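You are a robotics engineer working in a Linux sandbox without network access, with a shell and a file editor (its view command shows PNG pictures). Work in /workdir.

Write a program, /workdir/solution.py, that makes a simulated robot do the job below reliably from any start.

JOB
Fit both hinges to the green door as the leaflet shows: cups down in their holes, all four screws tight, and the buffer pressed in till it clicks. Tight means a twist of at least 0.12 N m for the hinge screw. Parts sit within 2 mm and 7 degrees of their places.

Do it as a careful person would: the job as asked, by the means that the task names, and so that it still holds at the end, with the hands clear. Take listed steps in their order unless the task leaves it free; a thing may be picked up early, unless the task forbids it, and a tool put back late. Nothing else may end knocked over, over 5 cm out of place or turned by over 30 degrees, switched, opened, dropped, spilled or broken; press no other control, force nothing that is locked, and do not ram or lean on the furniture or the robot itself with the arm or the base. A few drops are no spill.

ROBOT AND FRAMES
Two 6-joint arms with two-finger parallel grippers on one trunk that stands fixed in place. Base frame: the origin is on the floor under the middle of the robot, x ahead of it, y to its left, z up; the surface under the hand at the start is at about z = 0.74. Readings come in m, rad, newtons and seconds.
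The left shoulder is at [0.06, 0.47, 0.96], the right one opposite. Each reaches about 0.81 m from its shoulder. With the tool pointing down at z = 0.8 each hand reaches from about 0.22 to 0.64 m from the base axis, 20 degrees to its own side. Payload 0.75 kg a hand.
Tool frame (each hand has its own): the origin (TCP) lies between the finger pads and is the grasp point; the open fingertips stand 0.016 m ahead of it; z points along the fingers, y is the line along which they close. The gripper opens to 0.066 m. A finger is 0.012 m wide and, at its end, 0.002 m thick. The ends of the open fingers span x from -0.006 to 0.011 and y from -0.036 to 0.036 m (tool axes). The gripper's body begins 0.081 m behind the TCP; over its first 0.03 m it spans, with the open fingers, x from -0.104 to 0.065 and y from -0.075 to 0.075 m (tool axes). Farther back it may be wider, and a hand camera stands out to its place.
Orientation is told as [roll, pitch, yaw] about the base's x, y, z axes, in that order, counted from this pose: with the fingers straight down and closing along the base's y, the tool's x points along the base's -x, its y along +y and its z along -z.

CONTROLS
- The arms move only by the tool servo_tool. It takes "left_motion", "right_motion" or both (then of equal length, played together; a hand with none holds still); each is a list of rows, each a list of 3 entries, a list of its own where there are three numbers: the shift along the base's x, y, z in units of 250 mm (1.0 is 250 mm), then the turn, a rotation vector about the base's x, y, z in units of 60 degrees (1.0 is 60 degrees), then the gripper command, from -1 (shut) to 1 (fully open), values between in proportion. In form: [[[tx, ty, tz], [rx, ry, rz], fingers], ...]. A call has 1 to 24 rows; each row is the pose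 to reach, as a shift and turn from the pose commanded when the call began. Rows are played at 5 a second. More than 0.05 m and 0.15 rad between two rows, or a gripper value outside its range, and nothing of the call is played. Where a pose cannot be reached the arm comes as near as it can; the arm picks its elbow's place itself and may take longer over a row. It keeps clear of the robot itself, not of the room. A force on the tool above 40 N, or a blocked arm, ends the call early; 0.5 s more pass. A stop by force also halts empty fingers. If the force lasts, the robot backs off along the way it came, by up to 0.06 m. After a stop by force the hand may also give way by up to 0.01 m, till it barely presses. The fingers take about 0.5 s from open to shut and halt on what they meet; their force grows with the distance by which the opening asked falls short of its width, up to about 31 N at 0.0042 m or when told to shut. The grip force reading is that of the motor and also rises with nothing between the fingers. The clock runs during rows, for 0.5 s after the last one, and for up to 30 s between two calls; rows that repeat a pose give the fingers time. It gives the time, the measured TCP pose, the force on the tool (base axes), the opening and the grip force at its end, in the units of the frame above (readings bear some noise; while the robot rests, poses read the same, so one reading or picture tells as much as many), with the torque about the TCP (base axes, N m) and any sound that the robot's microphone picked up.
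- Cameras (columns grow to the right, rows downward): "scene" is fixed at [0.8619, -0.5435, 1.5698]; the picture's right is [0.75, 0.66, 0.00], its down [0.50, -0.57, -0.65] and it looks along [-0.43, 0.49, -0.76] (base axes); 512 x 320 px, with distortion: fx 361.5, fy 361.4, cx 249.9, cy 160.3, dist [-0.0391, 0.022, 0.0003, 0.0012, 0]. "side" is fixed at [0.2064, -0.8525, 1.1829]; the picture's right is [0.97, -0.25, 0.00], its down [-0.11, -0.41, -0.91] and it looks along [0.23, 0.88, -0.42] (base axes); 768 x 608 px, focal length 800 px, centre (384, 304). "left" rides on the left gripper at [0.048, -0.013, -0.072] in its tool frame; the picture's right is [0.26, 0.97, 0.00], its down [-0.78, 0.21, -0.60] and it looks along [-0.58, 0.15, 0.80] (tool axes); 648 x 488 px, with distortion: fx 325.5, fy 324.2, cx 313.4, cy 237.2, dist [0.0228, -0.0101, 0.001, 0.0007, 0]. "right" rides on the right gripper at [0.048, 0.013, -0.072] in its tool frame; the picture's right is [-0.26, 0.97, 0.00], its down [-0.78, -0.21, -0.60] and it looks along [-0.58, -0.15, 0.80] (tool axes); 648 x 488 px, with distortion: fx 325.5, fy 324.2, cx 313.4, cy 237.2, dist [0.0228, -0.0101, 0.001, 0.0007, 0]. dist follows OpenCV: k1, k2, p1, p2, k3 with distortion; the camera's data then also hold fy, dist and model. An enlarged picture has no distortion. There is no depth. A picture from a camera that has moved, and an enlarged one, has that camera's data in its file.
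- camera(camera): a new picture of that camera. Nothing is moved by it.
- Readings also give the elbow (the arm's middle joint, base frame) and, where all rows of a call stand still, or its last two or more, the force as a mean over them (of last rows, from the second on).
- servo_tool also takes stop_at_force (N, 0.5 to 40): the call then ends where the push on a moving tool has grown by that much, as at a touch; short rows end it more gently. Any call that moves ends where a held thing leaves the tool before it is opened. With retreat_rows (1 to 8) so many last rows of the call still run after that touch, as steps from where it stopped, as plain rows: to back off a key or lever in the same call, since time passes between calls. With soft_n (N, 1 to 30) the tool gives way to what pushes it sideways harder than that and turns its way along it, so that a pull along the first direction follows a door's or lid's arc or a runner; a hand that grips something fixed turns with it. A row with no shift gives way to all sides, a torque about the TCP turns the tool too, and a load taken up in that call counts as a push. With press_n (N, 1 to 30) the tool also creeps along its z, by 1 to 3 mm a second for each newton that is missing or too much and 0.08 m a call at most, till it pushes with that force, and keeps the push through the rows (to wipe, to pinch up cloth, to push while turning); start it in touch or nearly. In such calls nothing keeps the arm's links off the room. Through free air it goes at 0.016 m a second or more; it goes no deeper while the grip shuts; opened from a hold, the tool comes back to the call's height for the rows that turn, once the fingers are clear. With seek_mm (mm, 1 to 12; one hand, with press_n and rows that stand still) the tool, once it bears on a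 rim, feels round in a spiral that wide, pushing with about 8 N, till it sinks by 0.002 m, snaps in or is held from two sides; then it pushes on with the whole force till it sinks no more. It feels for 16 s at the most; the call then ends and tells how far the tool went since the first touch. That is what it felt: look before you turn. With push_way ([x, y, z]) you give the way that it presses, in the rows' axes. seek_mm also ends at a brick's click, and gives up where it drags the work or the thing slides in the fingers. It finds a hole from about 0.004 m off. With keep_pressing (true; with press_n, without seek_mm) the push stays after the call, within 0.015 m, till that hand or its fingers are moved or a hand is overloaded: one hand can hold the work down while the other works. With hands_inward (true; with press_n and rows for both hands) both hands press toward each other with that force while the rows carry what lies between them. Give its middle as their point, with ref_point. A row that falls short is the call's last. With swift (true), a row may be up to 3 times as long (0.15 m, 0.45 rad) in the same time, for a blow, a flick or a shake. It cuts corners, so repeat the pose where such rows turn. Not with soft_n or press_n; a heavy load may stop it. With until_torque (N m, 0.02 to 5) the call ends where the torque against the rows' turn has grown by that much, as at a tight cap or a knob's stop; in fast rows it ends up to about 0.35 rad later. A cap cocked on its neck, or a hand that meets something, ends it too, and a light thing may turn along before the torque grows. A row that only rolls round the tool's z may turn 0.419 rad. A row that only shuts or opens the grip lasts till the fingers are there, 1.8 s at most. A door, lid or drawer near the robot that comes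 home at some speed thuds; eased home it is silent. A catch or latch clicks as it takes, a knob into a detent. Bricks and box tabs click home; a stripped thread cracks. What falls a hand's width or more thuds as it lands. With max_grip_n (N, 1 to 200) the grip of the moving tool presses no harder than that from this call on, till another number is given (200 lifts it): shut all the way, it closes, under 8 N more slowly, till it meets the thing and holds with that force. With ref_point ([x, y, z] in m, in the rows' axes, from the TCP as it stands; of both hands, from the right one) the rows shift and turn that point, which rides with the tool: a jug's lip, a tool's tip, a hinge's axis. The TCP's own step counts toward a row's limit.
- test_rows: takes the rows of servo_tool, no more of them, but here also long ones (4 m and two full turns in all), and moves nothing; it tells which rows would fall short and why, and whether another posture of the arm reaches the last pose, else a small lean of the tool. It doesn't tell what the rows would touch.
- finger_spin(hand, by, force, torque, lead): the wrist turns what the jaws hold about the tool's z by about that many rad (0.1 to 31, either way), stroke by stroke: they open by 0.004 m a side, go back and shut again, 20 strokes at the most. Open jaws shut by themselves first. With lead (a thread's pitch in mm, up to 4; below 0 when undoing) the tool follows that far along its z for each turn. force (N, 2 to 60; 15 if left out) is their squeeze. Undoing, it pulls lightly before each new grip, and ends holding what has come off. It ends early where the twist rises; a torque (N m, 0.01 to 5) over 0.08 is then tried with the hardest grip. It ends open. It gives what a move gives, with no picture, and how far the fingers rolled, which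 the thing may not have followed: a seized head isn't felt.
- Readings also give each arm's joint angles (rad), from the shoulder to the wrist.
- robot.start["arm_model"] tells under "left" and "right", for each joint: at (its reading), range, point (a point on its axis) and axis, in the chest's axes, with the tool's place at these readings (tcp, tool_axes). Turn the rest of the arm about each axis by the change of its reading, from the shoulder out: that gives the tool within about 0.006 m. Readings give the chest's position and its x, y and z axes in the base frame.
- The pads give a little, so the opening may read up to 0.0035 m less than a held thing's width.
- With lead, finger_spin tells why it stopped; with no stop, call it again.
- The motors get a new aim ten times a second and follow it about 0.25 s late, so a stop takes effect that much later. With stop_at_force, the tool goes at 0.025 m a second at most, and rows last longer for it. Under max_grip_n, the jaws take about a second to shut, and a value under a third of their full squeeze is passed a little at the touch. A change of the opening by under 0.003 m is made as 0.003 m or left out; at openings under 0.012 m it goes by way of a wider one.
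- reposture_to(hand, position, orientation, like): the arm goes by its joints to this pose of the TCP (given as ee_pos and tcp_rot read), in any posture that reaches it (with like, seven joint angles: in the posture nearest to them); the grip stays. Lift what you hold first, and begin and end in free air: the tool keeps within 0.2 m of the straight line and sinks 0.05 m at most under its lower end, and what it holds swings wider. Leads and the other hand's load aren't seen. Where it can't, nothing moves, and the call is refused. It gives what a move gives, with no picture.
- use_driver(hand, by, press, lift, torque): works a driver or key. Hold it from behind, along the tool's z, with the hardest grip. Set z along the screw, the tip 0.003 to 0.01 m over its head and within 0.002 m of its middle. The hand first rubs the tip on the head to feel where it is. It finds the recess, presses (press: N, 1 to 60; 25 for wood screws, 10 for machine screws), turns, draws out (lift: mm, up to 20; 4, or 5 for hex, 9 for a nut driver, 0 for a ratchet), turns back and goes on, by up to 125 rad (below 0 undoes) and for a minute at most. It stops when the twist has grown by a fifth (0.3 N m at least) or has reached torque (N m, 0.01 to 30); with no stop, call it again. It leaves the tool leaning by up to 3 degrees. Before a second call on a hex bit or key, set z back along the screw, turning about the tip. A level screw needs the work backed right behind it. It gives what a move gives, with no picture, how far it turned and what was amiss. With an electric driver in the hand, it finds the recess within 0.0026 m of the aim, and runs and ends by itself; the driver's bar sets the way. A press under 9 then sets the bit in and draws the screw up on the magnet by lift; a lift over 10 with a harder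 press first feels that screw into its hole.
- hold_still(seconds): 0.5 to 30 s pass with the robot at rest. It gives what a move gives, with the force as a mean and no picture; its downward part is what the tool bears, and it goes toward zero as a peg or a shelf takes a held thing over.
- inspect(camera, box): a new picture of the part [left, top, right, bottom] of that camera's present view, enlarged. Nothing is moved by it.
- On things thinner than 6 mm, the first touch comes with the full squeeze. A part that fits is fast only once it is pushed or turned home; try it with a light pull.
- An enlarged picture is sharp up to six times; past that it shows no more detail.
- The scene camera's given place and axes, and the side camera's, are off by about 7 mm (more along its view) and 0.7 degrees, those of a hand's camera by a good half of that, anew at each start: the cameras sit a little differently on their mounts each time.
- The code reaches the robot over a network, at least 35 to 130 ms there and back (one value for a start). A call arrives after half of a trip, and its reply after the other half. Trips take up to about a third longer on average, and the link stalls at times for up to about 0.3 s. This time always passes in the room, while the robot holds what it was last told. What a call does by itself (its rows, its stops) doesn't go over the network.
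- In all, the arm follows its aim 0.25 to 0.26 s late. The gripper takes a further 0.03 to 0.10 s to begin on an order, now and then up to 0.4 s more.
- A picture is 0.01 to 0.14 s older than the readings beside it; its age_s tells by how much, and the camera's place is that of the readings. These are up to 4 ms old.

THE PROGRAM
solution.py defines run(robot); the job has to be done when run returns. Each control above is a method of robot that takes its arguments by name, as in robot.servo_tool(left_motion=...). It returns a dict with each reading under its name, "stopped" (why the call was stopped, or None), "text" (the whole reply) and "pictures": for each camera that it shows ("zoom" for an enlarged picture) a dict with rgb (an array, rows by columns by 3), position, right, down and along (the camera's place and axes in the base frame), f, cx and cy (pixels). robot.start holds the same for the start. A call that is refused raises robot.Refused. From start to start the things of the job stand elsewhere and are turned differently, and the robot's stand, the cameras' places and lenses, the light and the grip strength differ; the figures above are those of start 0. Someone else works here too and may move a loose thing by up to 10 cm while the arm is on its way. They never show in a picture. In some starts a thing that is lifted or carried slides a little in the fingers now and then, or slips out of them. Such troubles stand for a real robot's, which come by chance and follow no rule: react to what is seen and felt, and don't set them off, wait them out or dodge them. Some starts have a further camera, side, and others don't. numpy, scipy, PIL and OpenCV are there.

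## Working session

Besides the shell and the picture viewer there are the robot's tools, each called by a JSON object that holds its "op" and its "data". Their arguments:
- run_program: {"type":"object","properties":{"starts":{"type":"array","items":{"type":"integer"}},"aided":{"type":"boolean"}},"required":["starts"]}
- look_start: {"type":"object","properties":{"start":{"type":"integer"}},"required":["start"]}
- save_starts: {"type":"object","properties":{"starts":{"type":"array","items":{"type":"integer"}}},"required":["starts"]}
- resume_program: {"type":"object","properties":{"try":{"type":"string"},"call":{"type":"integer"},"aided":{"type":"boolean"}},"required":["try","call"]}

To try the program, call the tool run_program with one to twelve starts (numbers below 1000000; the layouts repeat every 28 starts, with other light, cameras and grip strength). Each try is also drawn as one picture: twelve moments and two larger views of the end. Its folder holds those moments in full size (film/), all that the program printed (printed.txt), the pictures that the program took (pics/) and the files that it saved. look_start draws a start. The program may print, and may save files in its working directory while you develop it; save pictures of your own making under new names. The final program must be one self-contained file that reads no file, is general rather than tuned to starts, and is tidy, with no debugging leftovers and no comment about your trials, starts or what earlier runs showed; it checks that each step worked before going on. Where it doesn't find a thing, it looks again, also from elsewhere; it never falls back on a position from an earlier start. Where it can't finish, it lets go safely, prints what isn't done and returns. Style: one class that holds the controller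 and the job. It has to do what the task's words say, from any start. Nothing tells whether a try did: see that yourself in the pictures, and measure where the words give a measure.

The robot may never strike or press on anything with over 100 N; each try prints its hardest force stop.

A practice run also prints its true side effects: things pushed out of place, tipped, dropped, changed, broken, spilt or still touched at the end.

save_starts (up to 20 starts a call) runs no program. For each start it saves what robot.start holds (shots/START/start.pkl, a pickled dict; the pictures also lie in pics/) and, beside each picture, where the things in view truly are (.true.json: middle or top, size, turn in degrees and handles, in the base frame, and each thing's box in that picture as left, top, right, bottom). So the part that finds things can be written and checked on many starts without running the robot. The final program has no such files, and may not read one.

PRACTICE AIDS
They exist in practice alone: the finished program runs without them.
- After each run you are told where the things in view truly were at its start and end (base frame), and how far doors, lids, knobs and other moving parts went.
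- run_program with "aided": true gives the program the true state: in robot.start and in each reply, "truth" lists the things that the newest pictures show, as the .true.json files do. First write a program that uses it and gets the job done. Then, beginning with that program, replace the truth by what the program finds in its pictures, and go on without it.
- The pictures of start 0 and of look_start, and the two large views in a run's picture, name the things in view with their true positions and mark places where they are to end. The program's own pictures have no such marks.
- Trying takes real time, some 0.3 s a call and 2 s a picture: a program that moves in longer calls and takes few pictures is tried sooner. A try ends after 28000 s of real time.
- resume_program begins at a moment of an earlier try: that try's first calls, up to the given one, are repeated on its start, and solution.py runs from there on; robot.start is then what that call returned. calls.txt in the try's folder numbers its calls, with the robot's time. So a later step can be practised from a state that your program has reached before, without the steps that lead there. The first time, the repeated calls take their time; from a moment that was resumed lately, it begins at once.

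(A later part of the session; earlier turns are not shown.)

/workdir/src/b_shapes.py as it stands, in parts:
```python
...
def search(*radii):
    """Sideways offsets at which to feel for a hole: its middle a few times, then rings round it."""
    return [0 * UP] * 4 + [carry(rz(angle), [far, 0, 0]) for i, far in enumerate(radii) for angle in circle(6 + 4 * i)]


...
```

{"op": "run_program", "data": {"starts": [4,12,31,9], "aided": true}}

```text
start 4: the program ran to its end; ended at 658 s after 301 calls; force stops 0; side effects: none; picture: runs/052_start4/film.png
truly, at the start (base frame, m): concealed hinge middle [0.515, 0.451, 0.783], turned -171.0 degrees; concealed hinge middle [0.767, 0.273, 0.783], turned 64.0 degrees; hinge screw middle [0.576, -0.331, 0.744], turned 92.0 degrees; hinge screw middle [0.345, -0.121, 0.744], turned 128.0 degrees; hinge screw middle [0.404, -0.451, 0.744], turned -171.0 degrees; hinge screw middle [0.359, -0.063, 0.744], turned 97.0 degrees; door buffer middle [0.448, -0.362, 0.748], turned -37.0 degrees; screw block middle [0.445, -0.3, 0.749], turned -90.0 degrees; cross screwdriver middle [0.659, -0.391, 0.841], turned -115.0 degrees; electric cross screwdriver middle [0.693, -0.315, 0.899], turned -115.0 degrees; way bar (green end pushed in: it drives in; red: o middle [0.689, -0.313, 0.848], slid to 0.005 (shut -0.005, open 0.005); electric cross screwdriver shaft middle [0.694, -0.315, 0.795], turned to -0.0 degrees (shut 0.0, open 360.0); tool block middle [0.676, -0.354, 0.775], turned -115.0 degrees; hinge block middle [0.515, 0.31, 0.749], turned -90.0 degrees
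truly, at the end (base frame, m): concealed hinge middle [0.515, 0.451, 0.783], turned -171.0 degrees; concealed hinge middle [0.767, 0.273, 0.783], turned 64.0 degrees; hinge screw middle [0.594, -0.144, 0.766], turned 165.0 degrees; hinge screw middle [0.6, 0.134, 0.766], turned 175.0 degrees; hinge screw middle [0.595, -0.096, 0.766], turned -137.0 degrees; hinge screw middle [0.599, 0.086, 0.766], turned 168.0 degrees; door buffer middle [0.448, -0.362, 0.748], turned -37.0 degrees; wall unit door middle [0.499, -0.003, 0.749], turned -91.0 degrees; way bar (green end pushed in: it drives in; red: o middle [0.689, -0.313, 0.848], slid to 0.005 (shut -0.005, open 0.005); electric cross screwdriver shaft middle [0.694, -0.315, 0.795], turned to -0.0 degrees (shut 0.0, open 360.0); screw block middle [0.445, -0.3, 0.749], turned -90.0 degrees; electric cross screwdriver middle [0.693, -0.315, 0.899], turned -115.0 degrees; tool block middle [0.676, -0.354, 0.775], turned -115.0 degrees; cross screwdriver middle [0.659, -0.391, 0.841], turned -115.0 degrees; leaflet middle [0.862, -0.013, 0.873], turned -99.0 degrees; hinge block middle [0.515, 0.31, 0.749], turned -90.0 degrees
truly, parts that move: way bar (green end pushed in: it drives in; red: o slides from -5 (shut) to 5 (open) mm: 5 at the start, 5 to 5 on the way, 5 at the end; electric cross screwdriver shaft turns from 0 (shut) to 360 (open) degrees: -0 at the start, -0 to -0 on the way, -0 at the end

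start 12: the program ran to its end; ended at 550 s after 255 calls; force stops 0; side effects: none; picture: runs/052_start12/film.png
truly, at the start (base frame, m): concealed hinge middle [0.365, 0.311, 0.783], turned 106.0 degrees; concealed hinge middle [0.763, 0.41, 0.783], turned -100.0 degrees; hinge screw middle [0.445, -0.336, 0.744], turned 180.0 degrees; hinge screw middle [0.324, -0.239, 0.744], turned -169.0 degrees; hinge screw middle [0.587, -0.297, 0.744], turned 96.0 degrees; hinge screw middle [0.374, -0.175, 0.744], turned -175.0 degrees; door buffer middle [0.56, -0.214, 0.748], turned 148.0 degrees; wall unit door middle [0.505, 0.05, 0.749], turned -90.0 degrees; screw block middle [0.445, -0.25, 0.749], turned -90.0 degrees; hinge block middle [0.515, 0.36, 0.749], turned -90.0 degrees; cross screwdriver middle [0.694, -0.317, 0.841], turned -111.0 degrees; electric cross screwdriver middle [0.723, -0.239, 0.899], turned -111.0 degrees
truly, at the end (base frame, m): concealed hinge middle [0.365, 0.311, 0.783], turned 106.0 degrees; concealed hinge middle [0.763, 0.41, 0.783], turned -100.0 degrees; hinge screw middle [0.601, -0.084, 0.766], turned -127.0 degrees; hinge screw middle [0.601, -0.037, 0.766], turned -119.0 degrees; hinge screw middle [0.599, 0.193, 0.766], turned 179.0 degrees; hinge screw middle [0.599, 0.145, 0.766], turned 178.0 degrees; door buffer middle [0.56, -0.214, 0.748], turned 148.0 degrees; wall unit door middle [0.502, 0.053, 0.749], turned -89.0 degrees; way bar (green end pushed in: it drives in; red: o middle [0.719, -0.237, 0.848], slid to 0.005 (shut -0.005, open 0.005); electric cross screwdriver shaft middle [0.724, -0.239, 0.795], turned to -0.0 degrees (shut 0.0, open 360.0); screw block middle [0.445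, -0.25, 0.749], turned -90.0 degrees; leaflet middle [0.789, 0.097, 0.873], turned -102.0 degrees; electric cross screwdriver middle [0.723, -0.239, 0.899], turned -111.0 degrees; tool block middle [0.709, -0.279, 0.775], turned -111.0 degrees; cross screwdriver middle [0.694, -0.317, 0.841], turned -111.0 degrees; hinge block middle [0.515, 0.36, 0.749], turned -90.0 degrees
truly, parts that move: way bar (green end pushed in: it drives in; red: o slides from -5 (shut) to 5 (open) mm: 5 at the start, 5 to 5 on the way, 5 at the end; electric cross screwdriver shaft turns from 0 (shut) to 360 (open) degrees: -0 at the start, -0 to -0 on the way, -0 at the end

start 31: the program ran to its end; ended at 593 s after 260 calls; force stops 0; side effects: dr screw0 is still touched; picture: runs/052_start31/film.png
truly, at the start (base frame, m): concealed hinge middle [0.485, 0.599, 0.762], turned 18.0 degrees; concealed hinge middle [0.584, 0.366, 0.783], turned -81.0 degrees; hinge screw middle [0.291, -0.088, 0.744], turned 142.0 degrees; hinge screw middle [0.278, -0.212, 0.744], turned 109.0 degrees; hinge screw middle [0.497, -0.183, 0.744], turned 178.0 degrees; hinge screw middle [0.321, -0.274, 0.744], turned 49.0 degrees; door buffer middle [0.297, -0.141, 0.748], turned 28.0 degrees; screw block middle [0.395, -0.2, 0.749], turned -90.0 degrees; wall unit door middle [0.455, 0.1, 0.749], turned -90.0 degrees; electric cross screwdriver middle [0.606, -0.193, 0.899], turned -98.0 degrees; way bar (green end pushed in: it drives in; red: o middle [0.601, -0.193, 0.848], slid to 0.005 (shut -0.005, open 0.005); hinge block middle [0.447, 0.451, 0.749], turned -96.0 degrees; cross screwdriver middle [0.596, -0.276, 0.841], turned -98.0 degrees; electric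 cross screwdriver shaft middle [0.607, -0.193, 0.795], turned to -0.0 degrees (shut 0.0, open 360.0); tool block middle [0.601, -0.235, 0.775], turned -98.0 degrees; leaflet middle [0.807, 0.095, 0.873], turned -94.0 degrees
truly, at the end (base frame, m): concealed hinge middle [0.485, 0.599, 0.762], turned 18.0 degrees; concealed hinge middle [0.584, 0.366, 0.783], turned -81.0 degrees; hinge screw middle [0.346, 0.265, 0.965], turned -118.0 degrees; hinge screw middle [0.278, -0.212, 0.744], turned 109.0 degrees; hinge screw middle [0.349, -0.049, 0.762], turned -66.0 degrees; hinge screw middle [0.321, -0.274, 0.744], turned 49.0 degrees; door buffer middle [0.297, -0.141, 0.748], turned 28.0 degrees; wall unit door middle [0.448, 0.104, 0.749], turned -88.0 degrees; hinge block middle [0.447, 0.451, 0.749], turned -96.0 degrees; screw block middle [0.395, -0.2, 0.749], turned -90.0 degrees; cross screwdriver middle [0.596, -0.276, 0.841], turned -98.0 degrees
truly, parts that move: way bar (green end pushed in: it drives in; red: o slides from -5 (shut) to 5 (open) mm: 5 at the start, 5 to 5 on the way, 5 at the end; electric cross screwdriver shaft turns from 0 (shut) to 360 (open) degrees: -0 at the start, -0 to -0 on the way, -0 at the end

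start 9: the program ran to its end; ended at 815 s after 377 calls; force stops 0; side effects: none; picture: runs/052_start9/film.png
truly, at the start (base frame, m): concealed hinge middle [0.367, 0.286, 0.783], turned 100.0 degrees; concealed hinge middle [0.511, 0.436, 0.783], turned 157.0 degrees; hinge screw middle [0.469, -0.432, 0.744], turned 95.0 degrees; hinge screw middle [0.402, -0.437, 0.744], turned -177.0 degrees; hinge screw middle [0.335, -0.115, 0.744], turned 168.0 degrees; hinge screw middle [0.513, -0.386, 0.744], turned -54.0 degrees; door buffer middle [0.421, -0.222, 0.748], turned 171.0 degrees; screw block middle [0.445, -0.3, 0.749], turned -90.0 degrees; electric cross screwdriver middle [0.675, -0.316, 0.899], turned -84.0 degrees; way bar (green end pushed in: it drives in; red: o middle [0.67, -0.316, 0.848], slid to 0.005 (shut -0.005, open 0.005); wall unit door middle [0.505, 0.0, 0.749], turned -90.0 degrees; cross screwdriver middle [0.684, -0.399, 0.841], turned -84.0 degrees; electric cross screwdriver shaft middle [0.676, -0.316, 0.795], turned to -0.0 degrees (shut 0.0, open 360.0); tool block middle [0.68, -0.358, 0.775], turned -84.0 degrees
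truly, at the end (base frame, m): concealed hinge middle [0.34, 0.386, 0.763], turned 83.0 degrees; concealed hinge middle [0.614, 0.113, 0.789], turned -148.0 degrees; hinge screw middle [0.469, -0.432, 0.744], turned 95.0 degrees; hinge screw middle [0.402, -0.437, 0.744], turned -177.0 degrees; hinge screw middle [0.416, 0.11, 0.762], turned 175.0 degrees; hinge screw middle [0.513, -0.386, 0.744], turned -54.0 degrees; door buffer middle [0.421, -0.222, 0.748], turned 171.0 degrees; wall unit door middle [0.506, 0.0, 0.749], turned -90.0 degrees; hinge block middle [0.515, 0.309, 0.749], turned -90.0 degrees; leaflet middle [0.845, 0.07, 0.873], turned -88.0 degrees; screw block middle [0.445, -0.3, 0.749], turned -90.0 degrees
truly, parts that move: way bar (green end pushed in: it drives in; red: o slides from -5 (shut) to 5 (open) mm: 5 at the start, 5 to 5 on the way, 5 at the end; electric cross screwdriver shaft turns from 0 (shut) to 360 (open) degrees: -0 at the start, -0 to -0 on the way, -0 at the end
```

```bash
cd /workdir && for s in 4 12 31; do echo == $s; grep -E ' X |FAIL|stands|Trace' runs/052_start$s/log.txt | sed -E 's/ +/ /g; s/\[ /[/g; s/0\.//g; s/, /,/g' | cut -c1-125; done
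```

```text
== 4
124 X hover [-1.2 -6 5.4] [604,09,771] 3 [[505,0,-90]] hold [-2. -3. 1.] [-1.2 3 1.8]
126 X dab [3.5 -2.1 2.7] [608,088,768] 2 [[505,0,-90]] hold [-1. -3. ] [-1.2 3 1.7]
128 X dab [1.8 -1.5 3.6] [606,089,769] 3 [[505,0,-90]] hold [-1. -3. ] [-1.2 3 1.7]
130 X dab [-5 -1.9 2.8] [606,088,768] 4 [[507,-001,-90]] hold [1. -6. -] [-2.2 -1 1.8]
132 X dab [-1.3 3 3] [605,09,766] 0 [[507,0,-90]] hold [ -5. -] [-1.8 1 1.9]
134 X lift [1.2 -2. 9.1] [607,088,774] 1 [[506,0,-90]] hold [- -6. -] [-1.8 1 1.9]
136 X dab [-1.1 2 2] [605,091,766] 0 [[506,0,-90]] hold [-1. -6. ] [-2.1 1 1.9]
138 X lift [-4 -3.2 6.5] [604,089,772] 1 [[506,001,-90]] hold [-1. -7. -] [-2.2 2 1.9]
140 X dab [-8 1 -3] [604,092,766] 0 [[506,001,-90]] hold [-1. -6. -] [-1.9 3 2. ]
142 X lift [1.8 -2.9 6.6] [607,089,773] 1 [[507,001,-90]] hold [- -7. -1.] [-2. 4 2. ]
144 X dab [-7 - -4] [605,091,766] 0 [[506,0,-90]] hold [ -6. -1.] [-1.9 4 2. ]
146 X lift [-7  -4] [603,092,766] 0 [[506,0,-90]] hold [1. -6. -1.] [-1.8 4 2.1]
150 stands True 94 [3 8] [-3 -1 -3] ([603,092,766],0) pic 45
207 X hover [-1 -1 6. ] [603,14,772] 2 [[506,0,-90]] hold [-3. -2. 1.] [-9 3 2.8]
209 X dab [1.5 -2. 5] [605,137,767] 2 [[506,0,-90]] hold [-3. -2. 1.] [-8 3 2.8]
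211 X dab [-1.1 -1 -3] [603,14,766] 1 [[505,001,-90]] hold [-3. -2. 1.] [-9 3 2.8]
213 X dab [-4 -3 -4] [603,139,766] 0 [[505,0,-90]] hold [-3. -2. 1.] [-4 3 2.9]
215 X lift [-1.6 6 -5] [602,14,766] 0 [[505,001,-90]] hold [-3. -2. 1.] [-5 3 3. ]
219 stands True 99 [-2 6] [-3 1 -3] ([602,14,766],0) pic 60
265 X hover [-1.4 -4 7.3] [602,-138,774] 1 [[505,001,-90]] hold [1.  -3.] [-1.7 5 2.9]
267 X dab [-6 -1 -1] [603,-138,766] 0 [[505,001,-90]] hold [1. 1. -2.] [-1.6 6 3.1]
269 X lift [-6 3 7] [6,-14,767] 0 [[502,-001,-90]] hold [ 1. -2.] [-1.6 6 3.2]
273 stands True 86 [2 -2] [-2 -2 -4] ([599,-141,766],0) pic 74
293 X hover [-2.8 -2.2 4. ] [598,-094,77] 1 [[503,-001,-90]] hold [2.  -4.] [-5 6 2.8]
295 X dab [-3 -2 -2] [599,-093,766] 0 [[502,-001,-91.0]] hold [2. 1. -3.] [-7 7 2.9]
297 X lift [-1.4 -5 5] [596,-096,766] 0 [[499,-003,-91.0]] hold [2. 3. -4.] [-7 7 3. ]
301 stands True 90 [-1.2 1] [-4  -5] ([595,-096,766],0) pic 82
== 12
117 X hover [6 -4 7.3] [605,14,772] 4 [[505,05,-90]] hold [ -4. -] [-2 -2 7]
119 X dab [-1.4 4 4] [605,14,766] 0 [[506,049,-90]] hold [1. -7. -] [-9 -3 7]
121 X lift [-1.6 3 7] [603,142,766] 0 [[505,051,-90]] hold [1. -9. -] [-1.1 -4 7]
125 stands True 98 [1 6] [-3 -1 -3] ([603,142,766],0) pic 35
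170 X hover [-2.1 -6 6.4] [603,19,771] 5 [[505,051,-90]] hold [-2. -4. 2.] [-4 -3 9]
172 X dab [2.2 -7 1.6] [607,189,767] 5 [[505,051,-90]] hold [-2. -4. 2.] [-4 -4 9]
174 X dab [1.8 -1.3 1.6] [607,189,767] 5 [[505,051,-90]] hold [-2. -4. 2.] [-5 -5 1. ]
176 X dab [-1.2 -8 8] [602,191,766] 1 [[505,052,-90]] hold [-3. -5. 3.] [-7 -6 1.1]
178 X dab [2.7 -5 1.4] [606,191,767] 2 [[505,052,-90]] hold [-3. -6. 3.] [-7 -7 1.2]
180 X dab [-1. -7 6] [601,192,766] 1 [[504,053,-90]] hold [-4. -7. 3.] [-6 -5 1.3]
182 X dab [2.4 2.3 1.2] [604,195,767] 1 [[504,053,-89.0]] hold [-4. -8. 3.] [-8 -6 1.4]
184 X dab [1.3 7 1.1] [603,194,767] 2 [[504,053,-89.0]] hold [-4. -8. 3.] [-7 -6 1.5]
186 X dab [1.3 -1.4 9] [602,193,766] 1 [[503,054,-89.0]] hold [-5. -9. 4.] [-7 -6 1.6]
188 X dab [-6 -4.1  ] [6,19,767] 6 [[504,054,-89.0]] hold [-2. -11. 2.] [-1.1 -5 1.4]
190 X dab [8 2.3 2] [602,196,767] 3 [[504,054,-89.0]] hold [-1. -11. 1.] [-1.1 -4 1.4]
192 X dab [-6 -3 -5] [6,195,766] 0 [[504,055,-89.0]] hold [-1. -1 1.] [-1.2 -3 1.4]
194 X lift [-5 -3 -7] [599,195,766] 0 [[503,055,-89.0]] hold [-2. -1 1.] [-1.2 -3 1.4]
198 stands True 98 [-4 7] [-4 - -3] ([599,196,766],0) pic 57
219 X hover [6 -1.3 4.8] [605,-083,771] 3 [[503,055,-89.0]] hold [-2. -4. 1.] [6 - 8]
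221 X dab [-5 - -2] [604,-082,766] 0 [[503,055,-89.0]] hold [-2. -5. 1.] [3 - 9]
223 X lift [6 5 -3] [602,-084,766] 0 [[502,054,-89.0]] hold [-2. -6. 1.] [ 1 1. ]
227 stands True 81 [-1.3 1] [-2 1 -2] ([602,-084,766],0) pic 65
247 X hover [-9 -5 5.1] [601,-036,771] 3 [[502,054,-89.0]] hold [ -3. ] [1.2 2 1.6]
249 X dab [-1. -6 4] [602,-036,766] 0 [[502,054,-89.0]] hold [ -3. ] [1. 1 1.6]
251 X lift [-1. -6 4] [601,-037,766] 0 [[502,053,-89.0]] hold [1. -3. ] [1. - 1.7]
255 stands True 89 [-5 9] [-2  -3] ([601,-037,766],0) pic 73
== 31
131 X hover [-7  8.1] [551,19,775] 2 [[455,1,-90]] hold [-1. -2. -] [-1.5 4 6]
133 X dab [ -3 -4] [552,19,767] 0 [[454,101,-90]] hold [-2. -2. ] [-1.7 5 6]
135 X dab [-2 1.7 -1. ] [552,192,766] 0 [[454,101,-90]] hold [-2. -1. ] [-2.2 6 5]
137 X lift [3.4 1.6 -6] [55,194,768] 1 [[453,102,-89.0]] hold [-1. -1. -1.] [-2.1 7 5]
139 X dab [6 7 -1.4] [547,193,767] 1 [[453,102,-89.0]] hold [-1. -1. -1.] [-2.1 7 6]
141 X dab [8 1 -1.8] [548,192,767] 1 [[453,102,-89.0]] hold [-1. -1. -1.] [-2.1 7 6]
143 X dab [9 1.8 -1.8] [548,194,766] 0 [[452,102,-89.0]] hold [-1. - -1.] [-2.2 7 6]
145 X lift [4.7 -1.7 1.3] [547,193,77] 1 [[45,103,-89.0]] hold [-1. -1. -1.] [-2.1 7 7]
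147 X dab [-1 -5 -1.7] [542,194,767] 0 [[45,103,-89.0]] hold [- -2. -1.] [-2. 7 6]
149 X dab [-1 8 -1.9] [542,195,767] 1 [[45,103,-89.0]] hold [-1. -1. -1.] [-2.2 6 7]
151 X dab [1.5 1.1 -1.8] [543,195,767] 1 [[45,103,-89.0]] hold [-1. -1. -1.] [-2.1 7 7]
153 X dab [7 6 -1.9] [542,195,767] 1 [[45,103,-89.0]] hold [-1. -2. -1.] [-2. 6 7]
155 X dab [3 1. -2. ] [543,195,767] 1 [[45,103,-89.0]] hold [-1. -2. -] [-2. 6 6]
157 X dab [-1 -5 -1.8] [542,194,767] 1 [[45,103,-89.0]] hold [-1. -2. -] [-2. 6 6]
159 X dab [7 4 -1.7] [543,195,767] 1 [[45,103,-89.0]] hold [- -1. -] [-2.1 6 6]
169 FAIL the screw does not find its hole | 
223 X hover [1.2 -5 9.5] [547,196,775] 2 [[45,103,-89.0]] hold [-2. -2. 1.] [-1.7 1 1]
225 X dab [9 1.4 -1.7] [546,197,766] 0 [[45,103,-89.0]] hold [-3. -1. 2.] [-2.1 2 1]
227 X lift [-8 -3 2.5] [544,196,77] 1 [[448,105,-88.0]] hold [-5. -3. 3.] [-2. 2 2]
229 X dab [-1.1 -3 -1.2] [544,196,767] 1 [[448,105,-88.0]] hold [-5. -3. 3.] [-1.9 3 3]
231 X dab [7 4 -1.2] [546,196,767] 1 [[448,105,-88.0]] hold [-5. -2. 3.] [-2. 3 4]
233 X dab [1.7 -1 -1.4] [547,196,767] 1 [[448,105,-88.0]] hold [-4. -2. 3.] [-2.1 3 5]
235 X dab [1 5 -1.3] [545,196,767] 1 [[448,105,-88.0]] hold [-4. -1. 3.] [-2.1 4 5]
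237 X dab [-2 8 -1.3] [545,197,767] 0 [[448,105,-88.0]] hold [-4. -1. 2.] [-2.1 4 6]
239 X dab [6 1 -1.1] [546,196,767] 1 [[448,104,-88.0]] hold [-5. -1. 3.] [-2.2 3 7]
241 X dab [3 -1 -1.4] [546,196,767] 1 [[448,104,-88.0]] hold [-5. -1. 3.] [-2.2 4 8]
243 X dab [3.4 -1.4 7] [547,196,767] 1 [[448,104,-88.0]] hold [-5. - 3.] [-2.2 5 9]
245 X dab None [541,199,767] 22 [[448,104,-88.0]] hold [-5. - 3.] [-2.2 5 9]
247 X dab None [542,201,767] 21 [[448,104,-88.0]] hold [-5. - 3.] [-2.2 5 9]
249 X dab None [543,2,768] 21 [[448,104,-88.0]] hold [-5. - 3.] [-2.2 5 9]
253 FAIL there is no room to lay the screw down | 
254 FAIL there is no room to lay the screw down | 
255 FAIL there is no room to lay the screw down | 
256 FAIL there is no room to lay the screw down | 
257 FAIL there is no room to lay the screw down | 
258 FAIL there is no room to lay the screw down | 
259 FAIL there is no room to lay the screw down | 
```

```bash
cd /workdir && grep -E ' X |FAIL|stands|Trace|seated' runs/052_start9/log.txt | sed -E 's/ +/ /g; s/\[ /[/g; s/, /,/g; s/hold \[[^]]*\]//' | cut -c1-100; grep -E 'fine' runs/052_start9/log.txt | cut -c1-100
```

```text
113 FAIL the hinge left the fingers | ('stopped in row 4 (left hand): the held thing left the tool; 
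169 seated True 0.72 [0.5 -0.1 0.7] [-0.2 0.4 0.3] [([0.34,0.386,0.763],83.0,90),([0.615,0.114,0.789
213 X hover [1.7 -0. 6.8] [0.597,0.096,0.773] 1 [[0.506,0.0,-90.0]]  [0.5 -0.1 1.4]
215 X dab [0.3 -0.8 -0.3] [0.596,0.096,0.767] 2 [[0.506,0.0,-90.0]]  [0.7 -0.1 1.5]
217 X dab [2. -2.7 2.3] [0.597,0.093,0.769] 3 [[0.506,0.0,-90.0]]  [0.6 -0.2 1.6]
219 X dab [-1.7 0. 1.5] [0.594,0.096,0.768] 4 [[0.506,0.0,-90.0]]  [0.7 -0.2 1.6]
221 X dab [-2.4 0.8 1.6] [0.593,0.097,0.768] 4 [[0.506,0.0,-90.0]]  [0.6 -0.2 1.7]
223 X dab [-0.3 0.9 -0.4] [0.595,0.097,0.767] 4 [[0.506,0.0,-90.0]]  [0.6 -0.2 1.7]
225 X dab [-2.9 2.3 0.1] [0.593,0.098,0.767] 4 [[0.506,0.0,-90.0]]  [0.6 -0.3 1.8]
227 X dab [-3.6 3.6 0.3] [0.593,0.1,0.767] 4 [[0.506,0.0,-90.0]]  [0.5 -0.3 1.8]
229 X dab [-2.7 4.7 -0.6] [0.593,0.101,0.767] 3 [[0.506,0.0,-90.0]]  [0.5 -0.2 1.8]
231 X dab [-5.1 4.5 0.1] [0.591,0.101,0.767] 3 [[0.506,0.0,-90.0]]  [0.4 -0.2 1.9]
233 X dab [-5.9 6.4 0.2] [0.59,0.103,0.767] 1 [[0.506,0.0,-90.0]]  [0.4 -0.3 2. ]
235 X dab [-4. 5.8 2.4] [0.592,0.102,0.769] 1 [[0.506,0.0,-90.0]]  [0.2 -0.3 2.1]
237 X dab [-6.3 13.3 1.1] [0.589,0.109,0.769] 2 [[0.506,0.0,-90.0]]  [0.1 -0.2 2.1]
239 X dab [-9. 11.4 1.9] [0.587,0.108,0.769] 1 [[0.506,0.0,-90.0]]  [0.2 -0.2 2.1]
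241 X dab [-8.1 8.8 1.9] [0.588,0.105,0.768] 2 [[0.506,0.0,-90.0]]  [0.1 -0.2 2.1]
243 X dab [-8.5 10.5 0.2] [0.587,0.108,0.767] 2 [[0.506,0.0,-90.0]]  [-0.4 -0.1 2.1]
245 X dab [-6.6 11. 2. ] [0.589,0.107,0.769] 1 [[0.506,0.0,-90.0]]  [-0.1 -0.1 2.2]
247 X dab [-0.5 1.9 -0.4] [0.595,0.098,0.767] 1 [[0.506,0.0,-90.0]]  [-0.3 -0.2 2.2]
249 X dab [0.9 -1.7 -0.5] [0.596,0.094,0.767] 1 [[0.506,0.0,-90.0]]  [-0.3 -0.2 2.2]
251 X dab [-1.5 -0.9 -0.4] [0.594,0.095,0.767] 1 [[0.506,0.0,-90.0]]  [-0.3 -0.2 2.2]
253 X dab [-2.8 0.8 -0.3] [0.592,0.097,0.767] 1 [[0.506,0.0,-90.0]]  [-0.3 -0.3 2.3]
255 X dab [2.1 0.4 -0.5] [0.597,0.096,0.767] 1 [[0.506,0.0,-90.0]]  [-0.4 -0.2 2.3]
257 X dab [-0. 0.9 -0.5] [0.595,0.097,0.767] 1 [[0.506,0.0,-90.0]]  [-0.4 -0.2 2.3]
259 X dab [0.5 0.3 -0.5] [0.595,0.096,0.767] 1 [[0.506,0.0,-90.0]]  [-0.4 -0.2 2.3]
261 X dab [-1.6 0.6 -0.4] [0.593,0.097,0.767] 1 [[0.506,0.0,-90.0]]  [-0.5 -0.2 2.4]
263 X dab [2.2 1.2 -0.7] [0.597,0.097,0.767] 1 [[0.506,0.0,-90.0]]  [-0.4 -0.2 2.4]
265 X dab [-1.7 -0.4 -0.4] [0.593,0.096,0.767] 1 [[0.506,0.0,-90.0]]  [-0.5 -0.2 2.4]
267 X dab [0. -1.3 -0.6] [0.595,0.095,0.767] 1 [[0.506,0.0,-90.0]]  [-0.5 -0.2 2.3]
269 X dab [-1.1 -1.2 -0.4] [0.594,0.095,0.767] 1 [[0.506,0.0,-90.0]]  [-0.5 -0.2 2.4]
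271 X dab [0.5 0.8 -0.4] [0.596,0.097,0.767] 1 [[0.506,0.0,-90.0]]  [-0.5 -0.2 2.4]
273 X dab [-2.2 1.5 -0.5] [0.593,0.097,0.767] 1 [[0.506,0.0,-90.0]]  [-0.5 -0.2 2.4]
284 FAIL the screw does not find its hole | 
305 X hover [-0.3 0.4 7.1] [0.594,0.096,0.774] 0 [[0.506,0.0,-90.0]]  [-1.6 -0. 2.2]
307 X dab [0. 0.9 -0.2] [0.595,0.097,0.767] 1 [[0.506,0.0,-90.0]]  [-1.7 -0.1 2.2]
309 X dab [-0.2 0.1 -0.3] [0.595,0.096,0.767] 1 [[0.506,0.0,-90.0]]  [-1.7 -0.1 2.2]
311 X dab [2. -0.6 0.4] [0.597,0.095,0.767] 1 [[0.506,0.0,-90.0]]  [-1.7 -0. 2.2]
313 X dab [-1.4 0.9 -0.3] [0.593,0.097,0.766] 0 [[0.506,0.0,-90.0]]  [-1.6 -0. 2.2]
315 X dab [0. 0.4 -0.3] [0.595,0.096,0.766] 0 [[0.506,0.0,-90.0]]  [-1.7 -0. 2.2]
317 X dab [-1.4 -0.1 -0.2] [0.593,0.096,0.767] 1 [[0.506,0.0,-90.0]]  [-1.7 -0. 2.2]
319 X dab [-1. 0.1 -0.1] [0.594,0.096,0.767] 1 [[0.506,0.0,-90.0]]  [-1.6 -0.1 2.2]
321 X dab [0. 1.1 0.2] [0.595,0.097,0.767] 1 [[0.506,0.0,-90.0]]  [-1.7 -0.1 2.2]
323 X dab [-0.3 -1. -0.3] [0.594,0.095,0.767] 1 [[0.506,0.0,-90.0]]  [-1.7 -0.1 2.1]
325 X dab [-0.6 -1.3 -0.2] [0.594,0.095,0.767] 1 [[0.506,0.0,-90.0]]  [-1.7 -0.1 2.1]
327 X dab [1.4 -2.6 0.5] [0.596,0.093,0.767] 1 [[0.506,0.0,-90.0]]  [-1.7 -0.1 2.1]
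329 X dab [0.6 2.9 -0.3] [0.596,0.099,0.767] 0 [[0.506,0.0,-90.0]]  [-1.6 -0.1 2.2]
331 X dab [-0.5 1.5 -0. ] [0.595,0.098,0.767] 1 [[0.506,0.0,-90.0]]  [-1.5 -0.2 2.2]
333 X dab [0.5 -0.2 -0.2] [0.595,0.096,0.767] 1 [[0.506,0.0,-90.0]]  [-1.6 -0.1 2.1]
335 X dab [-1.6 -0.8 -0.2] [0.593,0.095,0.767] 1 [[0.506,0.0,-90.0]]  [-1.7 -0.1 2.1]
337 X dab [-0.7 1.1 0. ] [0.595,0.097,0.767] 1 [[0.506,0.0,-90.0]]  [-1.7 -0.1 2.1]
339 X dab [0.5 0.4 -0.1] [0.596,0.096,0.767] 1 [[0.506,0.0,-90.0]]  [-1.7 -0.1 2.1]
341 X dab [0.1 -0.6 -0.1] [0.595,0.095,0.767] 1 [[0.506,0.0,-90.0]]  [-1.7 -0.1 2.1]
343 X dab [0. 1. 0.1] [0.596,0.097,0.766] 0 [[0.506,0.0,-90.0]]  [-1.7 -0.1 2.1]
345 X dab [0.2 -1. -0.3] [0.595,0.095,0.767] 1 [[0.506,0.0,-90.0]]  [-1.7 -0. 2.1]
347 X dab [0.5 -0.2 -0.2] [0.595,0.096,0.766] 0 [[0.506,0.0,-90.0]]  [-1.7 -0.1 2.1]
349 X dab [0.2 -1.1 1.2] [0.595,0.095,0.768] 1 [[0.506,0.0,-90.0]]  [-1.7 -0.1 2.1]
351 X dab [-2.4 -0.7 -0.2] [0.593,0.095,0.767] 1 [[0.506,0.0,-90.0]]  [-1.7 -0.1 2.1]
353 X dab [0.4 2.1 -0.2] [0.595,0.098,0.767] 0 [[0.506,0.0,-90.0]]  [-1.7 -0.2 2.1]
355 X dab [0.8 -0.6 -0.3] [0.595,0.095,0.767] 1 [[0.506,0.0,-90.0]]  [-1.7 -0.1 2.1]
357 X dab [-0.1 -0.2 -0.3] [0.595,0.096,0.767] 1 [[0.506,0.0,-90.0]]  [-1.7 -0.1 2.1]
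359 X dab [-0.8 -0.1 -0.1] [0.594,0.096,0.767] 1 [[0.506,0.0,-90.0]]  [-1.7 -0.1 2.1]
361 X dab [-1. 0.1 -0.1] [0.594,0.096,0.767] 1 [[0.506,0.0,-90.0]]  [-1.7 -0. 2.1]
363 X dab [0.7 0.1 1. ] [0.596,0.096,0.768] 1 [[0.506,0.0,-90.0]]  [-1.8 -0. 2.1]
365 X dab [-0. 0.3 -0.1] [0.595,0.096,0.767] 1 [[0.506,0.0,-90.0]]  [-1.7 -0.1 2.1]
376 FAIL the screw does not find its hole | 
102 grip hinge left fine z [ 0.57  0.   -0.82] x [0.8 0.  0.6] q [-0.2  0.7  1.3  0.5  1.5  0.9]
107 refine hinge True 0.60 pic 33
121 refine hinge True 0.59 pic 35
141 refine hinge True 0.56 pic 39
141 grip hinge left fine z [ 0.71  0.   -0.71] x [-0.7  0.  -0.7] q [0.2 0.7 1.7 0.9 1.1 0.9]
144 refine hinge True 0.56 pic 40
174 refine screw True 0.76 pic 46
191 refine screw True 0.73 pic 49
191 grip screw left fine z [ 0.6  0.  -0.8] x [-0.8  0.  -0.6] q [0.8 0.8 1.3 0.9 0.6 1.7]
196 refine screw True 0.69 pic 50
284 refine screw True 0.79 pic 86
285 grip screw left fine z [ 0.6  0.  -0.8] x [-0.8  0.  -0.6] q [0.5 0.9 1.2 0.8 0.9 1.6]
287 refine screw True 0.81 pic 87
376 refine screw True 0.84 pic 123
```

```bash
cd /workdir && python - <<'E'
import re
def show(f,*names):
    s=open('src/'+f).read()
    for n in names:
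        m=re.search(r'^( *)def '+n+r'\(.*?(?=^\1def |^\1# ----|\Z)',s,re.S|re.M); print(m.group(0).rstrip()+'\n')
show('c_vision.py','track')
show('e_look.py','fit_door','fit_flange','move_door')
E
cat > dev/fn.py <<'E'
import re,sys,glob
S=''.join(open(f).read()+'\n' for f in sorted(glob.glob('/workdir/src/[a-z]_*.py')))
for n in sys.argv[1:]:
    m=re.search(r'^( *)def '+n+r'\(.*?(?=^\1def |^\1# ----|^\S|\Z)' if re.search(r'^ +def '+n+r'\(',S,re.M) else r'^()def '+n+r'\(.*?(?=\n\n\n)',S,re.S|re.M); print(m.group(0).rstrip()+'\n')
E
```

```text
def track(picture, kind, pose, doubt, windows=(3, 2, 1, 0.6), about=None, others=()):
    """Pull a pose onto the picture's edges, which are sought within ever narrower windows (mm).

    doubt holds the prior spread of turn and shift in the frame about.  Returns the pose, the
    share of the edges that is in sight, the share of those that fit (score), their number and
    the information matrix of the fit.
    """
    about = shift(carry(pose, kind.middle)) if about is None else about
    inner, x, prior = inv(about) @ pose, np.zeros(6), np.diag(np.asarray(doubt, float) ** -2)
    screens = [planes for other in others for planes in solids(*other)]
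    for window in windows:
        index, pixels, normals = edges(picture, kind, about @ twist(x) @ inner)
        shown = len(index) and (sample(unhindered(picture), pixels) > 0.99) & ~hidden(
            skin(kind, about @ twist(x) @ inner, index), picture.pose[:3, 3], screens)
        if np.sum(shown) < 12:
            return Record(pose=pose, score=0, share=0, count=0, information=0 * prior)
        dots = np.median(scale(picture, carry(pose, kind.points[index])))
        reach = max(window * MM * dots, 2)
        steps = np.arange(-np.ceil(reach) - 1, np.ceil(reach) + 2)
        probes = pixels[:, None] + steps[:, None] * normals[:, None]
        strength = contrast(kind.look, *(sample(d, probes) for d in slopes(picture, kind.look)),
                            normals[:, :1, None], normals[:, 1:, None])
        middle = strength[:, 1:-1]
        peaks = ((middle >= strength[:, :-2]) & (middle > strength[:, 2:]) & (middle > 0.016)
                 & (sample(unhindered(picture), probes[:, 1:-1]) > 0.99))
        merit = peaks * middle ** 0.5 * np.exp(-0.7 * (steps[1:-1] / reach) ** 2)
        found = np.flatnonzero(shown & peaks.any(1))
        best = merit[found].argmax(1)
        a, b, c = (strength[found, best + k] for k in range(3))
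        targets = pixels[found] + normals[found] * (steps[best + 1] + 0.5 * (a - c) / (a - 2 * b + c))[:, None]

        def misses(x):
            points = carry(about @ twist(x) @ inner, kind.points[index[found]])
            return ((project(picture, points) - targets) * normals[found]).sum(1)

        for tightness in (0.8, 0.5, 0.35):
            miss = misses(x)
            jac = np.array([(misses(x + 1e-6 * d) - miss) / 1e-6 for d in np.eye(6)]).T
            weights = (1 + (miss / (reach * tightness)) ** 2) ** -2 / (2.0 + (0.7 * MM * dots) ** 2)
            information = jac.T @ (jac * weights[:, None])
            x = x - np.linalg.solve(information + prior, jac.T @ (weights * miss) + prior @ x)
    fitting, weights = found[abs(misses(x)) < max(0.3 * MM * dots, 0.9)], kind.weights[index]
    return Record(pose=about @ twist(x) @ inner, count=len(fitting), information=information,
                  score=weights[fitting].sum() / max(weights[shown].sum(), 20), share=shown.mean())

    def fit_door(self, picture, point, loose=1.0, screens=()):
        """Correct the door's pose near a point, by its own edges and those of the hinges in it."""
        hinges = [thing for thing in self.things if thing.kind is HINGE and thing.seat is not None]
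        others = [*screens] + [(arm.held.kind, self.tool(arm) @ arm.grip.hold) for arm in self.arms if arm.held]
        others += [(thing.kind, thing.pose) for thing in self.things if thing.kind in (SCREW, BUFFER) and thing.seat is not None]
        start = shift(0, 0, TABLE + BOARD - self.door.pose[2, 3]) @ self.door.pose
        for hinge in hinges:
            if norm(hinge.pose[:3, 3] - point) < 0.04:
                return self.fit_flange(picture, hinge, start, loose, others)
        whole = shape("door", "any", DOOR.parts + [carry(hinge.seat, part) for hinge in hinges for part in HINGE.parts],
                      DOOR.marks + [(carry(hinge.seat, line), up) for hinge in hinges for line, up in HINGE.marks],
                      MM, flat=True)
        fit = track(picture, whole, start, np.r_[1e-4, 1e-4, 0.012 * loose, 0.004 * loose, 0.004 * loose, 0.0008],
                    np.array([5, 3.5, 2, 1.2, 0.7]) * [loose, loose, loose ** 0.5, 1, 1], shift(point), others)
        self.door.score = fit.score if fit.count > 50 else 0
        if self.door.score > 0.4:
            self.move_door(shift(fit.pose[:3, 3]) @ rz(heading(fit.pose)))
        return self.door.score > 0.4

    def fit_flange(self, picture, hinge, door, loose, others):
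        """Correct the door's pose by a close view of a hinge, which may have turned in its hole."""
        def best(poses, windows, margin=0.0):
            fits = [track(picture, FLANGE, pose, [0.003, 0.003, 0.04, 0.002, 0.002, 0.0007], windows, pose,
                          others + [(DOOR, door @ shift(0, 0, -0.002))]) for pose in poses]
            return max(fits, key=lambda fit: fit.score + margin * (fit is fits[0]))

        guess = door @ hinge.seat
        fit = best([guess] + [guess @ shift(carry(rz(angle), [far, 0, 0])) for far in np.arange(0.003, 0.0031 + 0.004 * loose, 0.004)
                              for angle in circle(round(2000 * far))], (2.5, 1.5, 1, 0.7), 0.04)
        for step in (3, 1.5):
            fit = best(rolled(fit.pose, np.multiply(step, both_ways(0, 1, 2, 3, 4)[1:3 + 3 * int(step)])), (1.5, 1, 0.7), 0.04)
        self.door.score = fit.score if fit.count > 50 else 0
        if self.door.score < 0.45:
            return False
        cup, door = shift(hinge.seat[:3, 3]), shift((fit.pose - guess)[:3, 3]) @ door
        edge = track(picture, EDGE, door, [1e-4, 1e-4, 0.015, 0.001, 0.001, 1e-4], (2, 1.2, 0.7), fit.pose,
                     others + [(HINGE, fit.pose), (RIM, fit.pose)])
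        self.move_door(shift(fit.pose[:3, 3]) @ rz(heading(edge.pose if edge.score > 0.6 else door)) @ inv(cup))
        hinge.seat = cup @ rz(heading(inv(self.door.pose) @ fit.pose))
        hinge.pose = self.door.pose @ hinge.seat
        return True

    def move_door(self, pose):
        """Take note of the door's pose, and carry along what is on it."""
        riding = [thing for thing in self.things if not thing.kind.flat and self.on_door(carry(thing.pose, thing.kind.middle))]
        for thing in riding:
            thing.pose = pose @ inv(self.door.pose) @ thing.pose
        self.door.pose = pose
```

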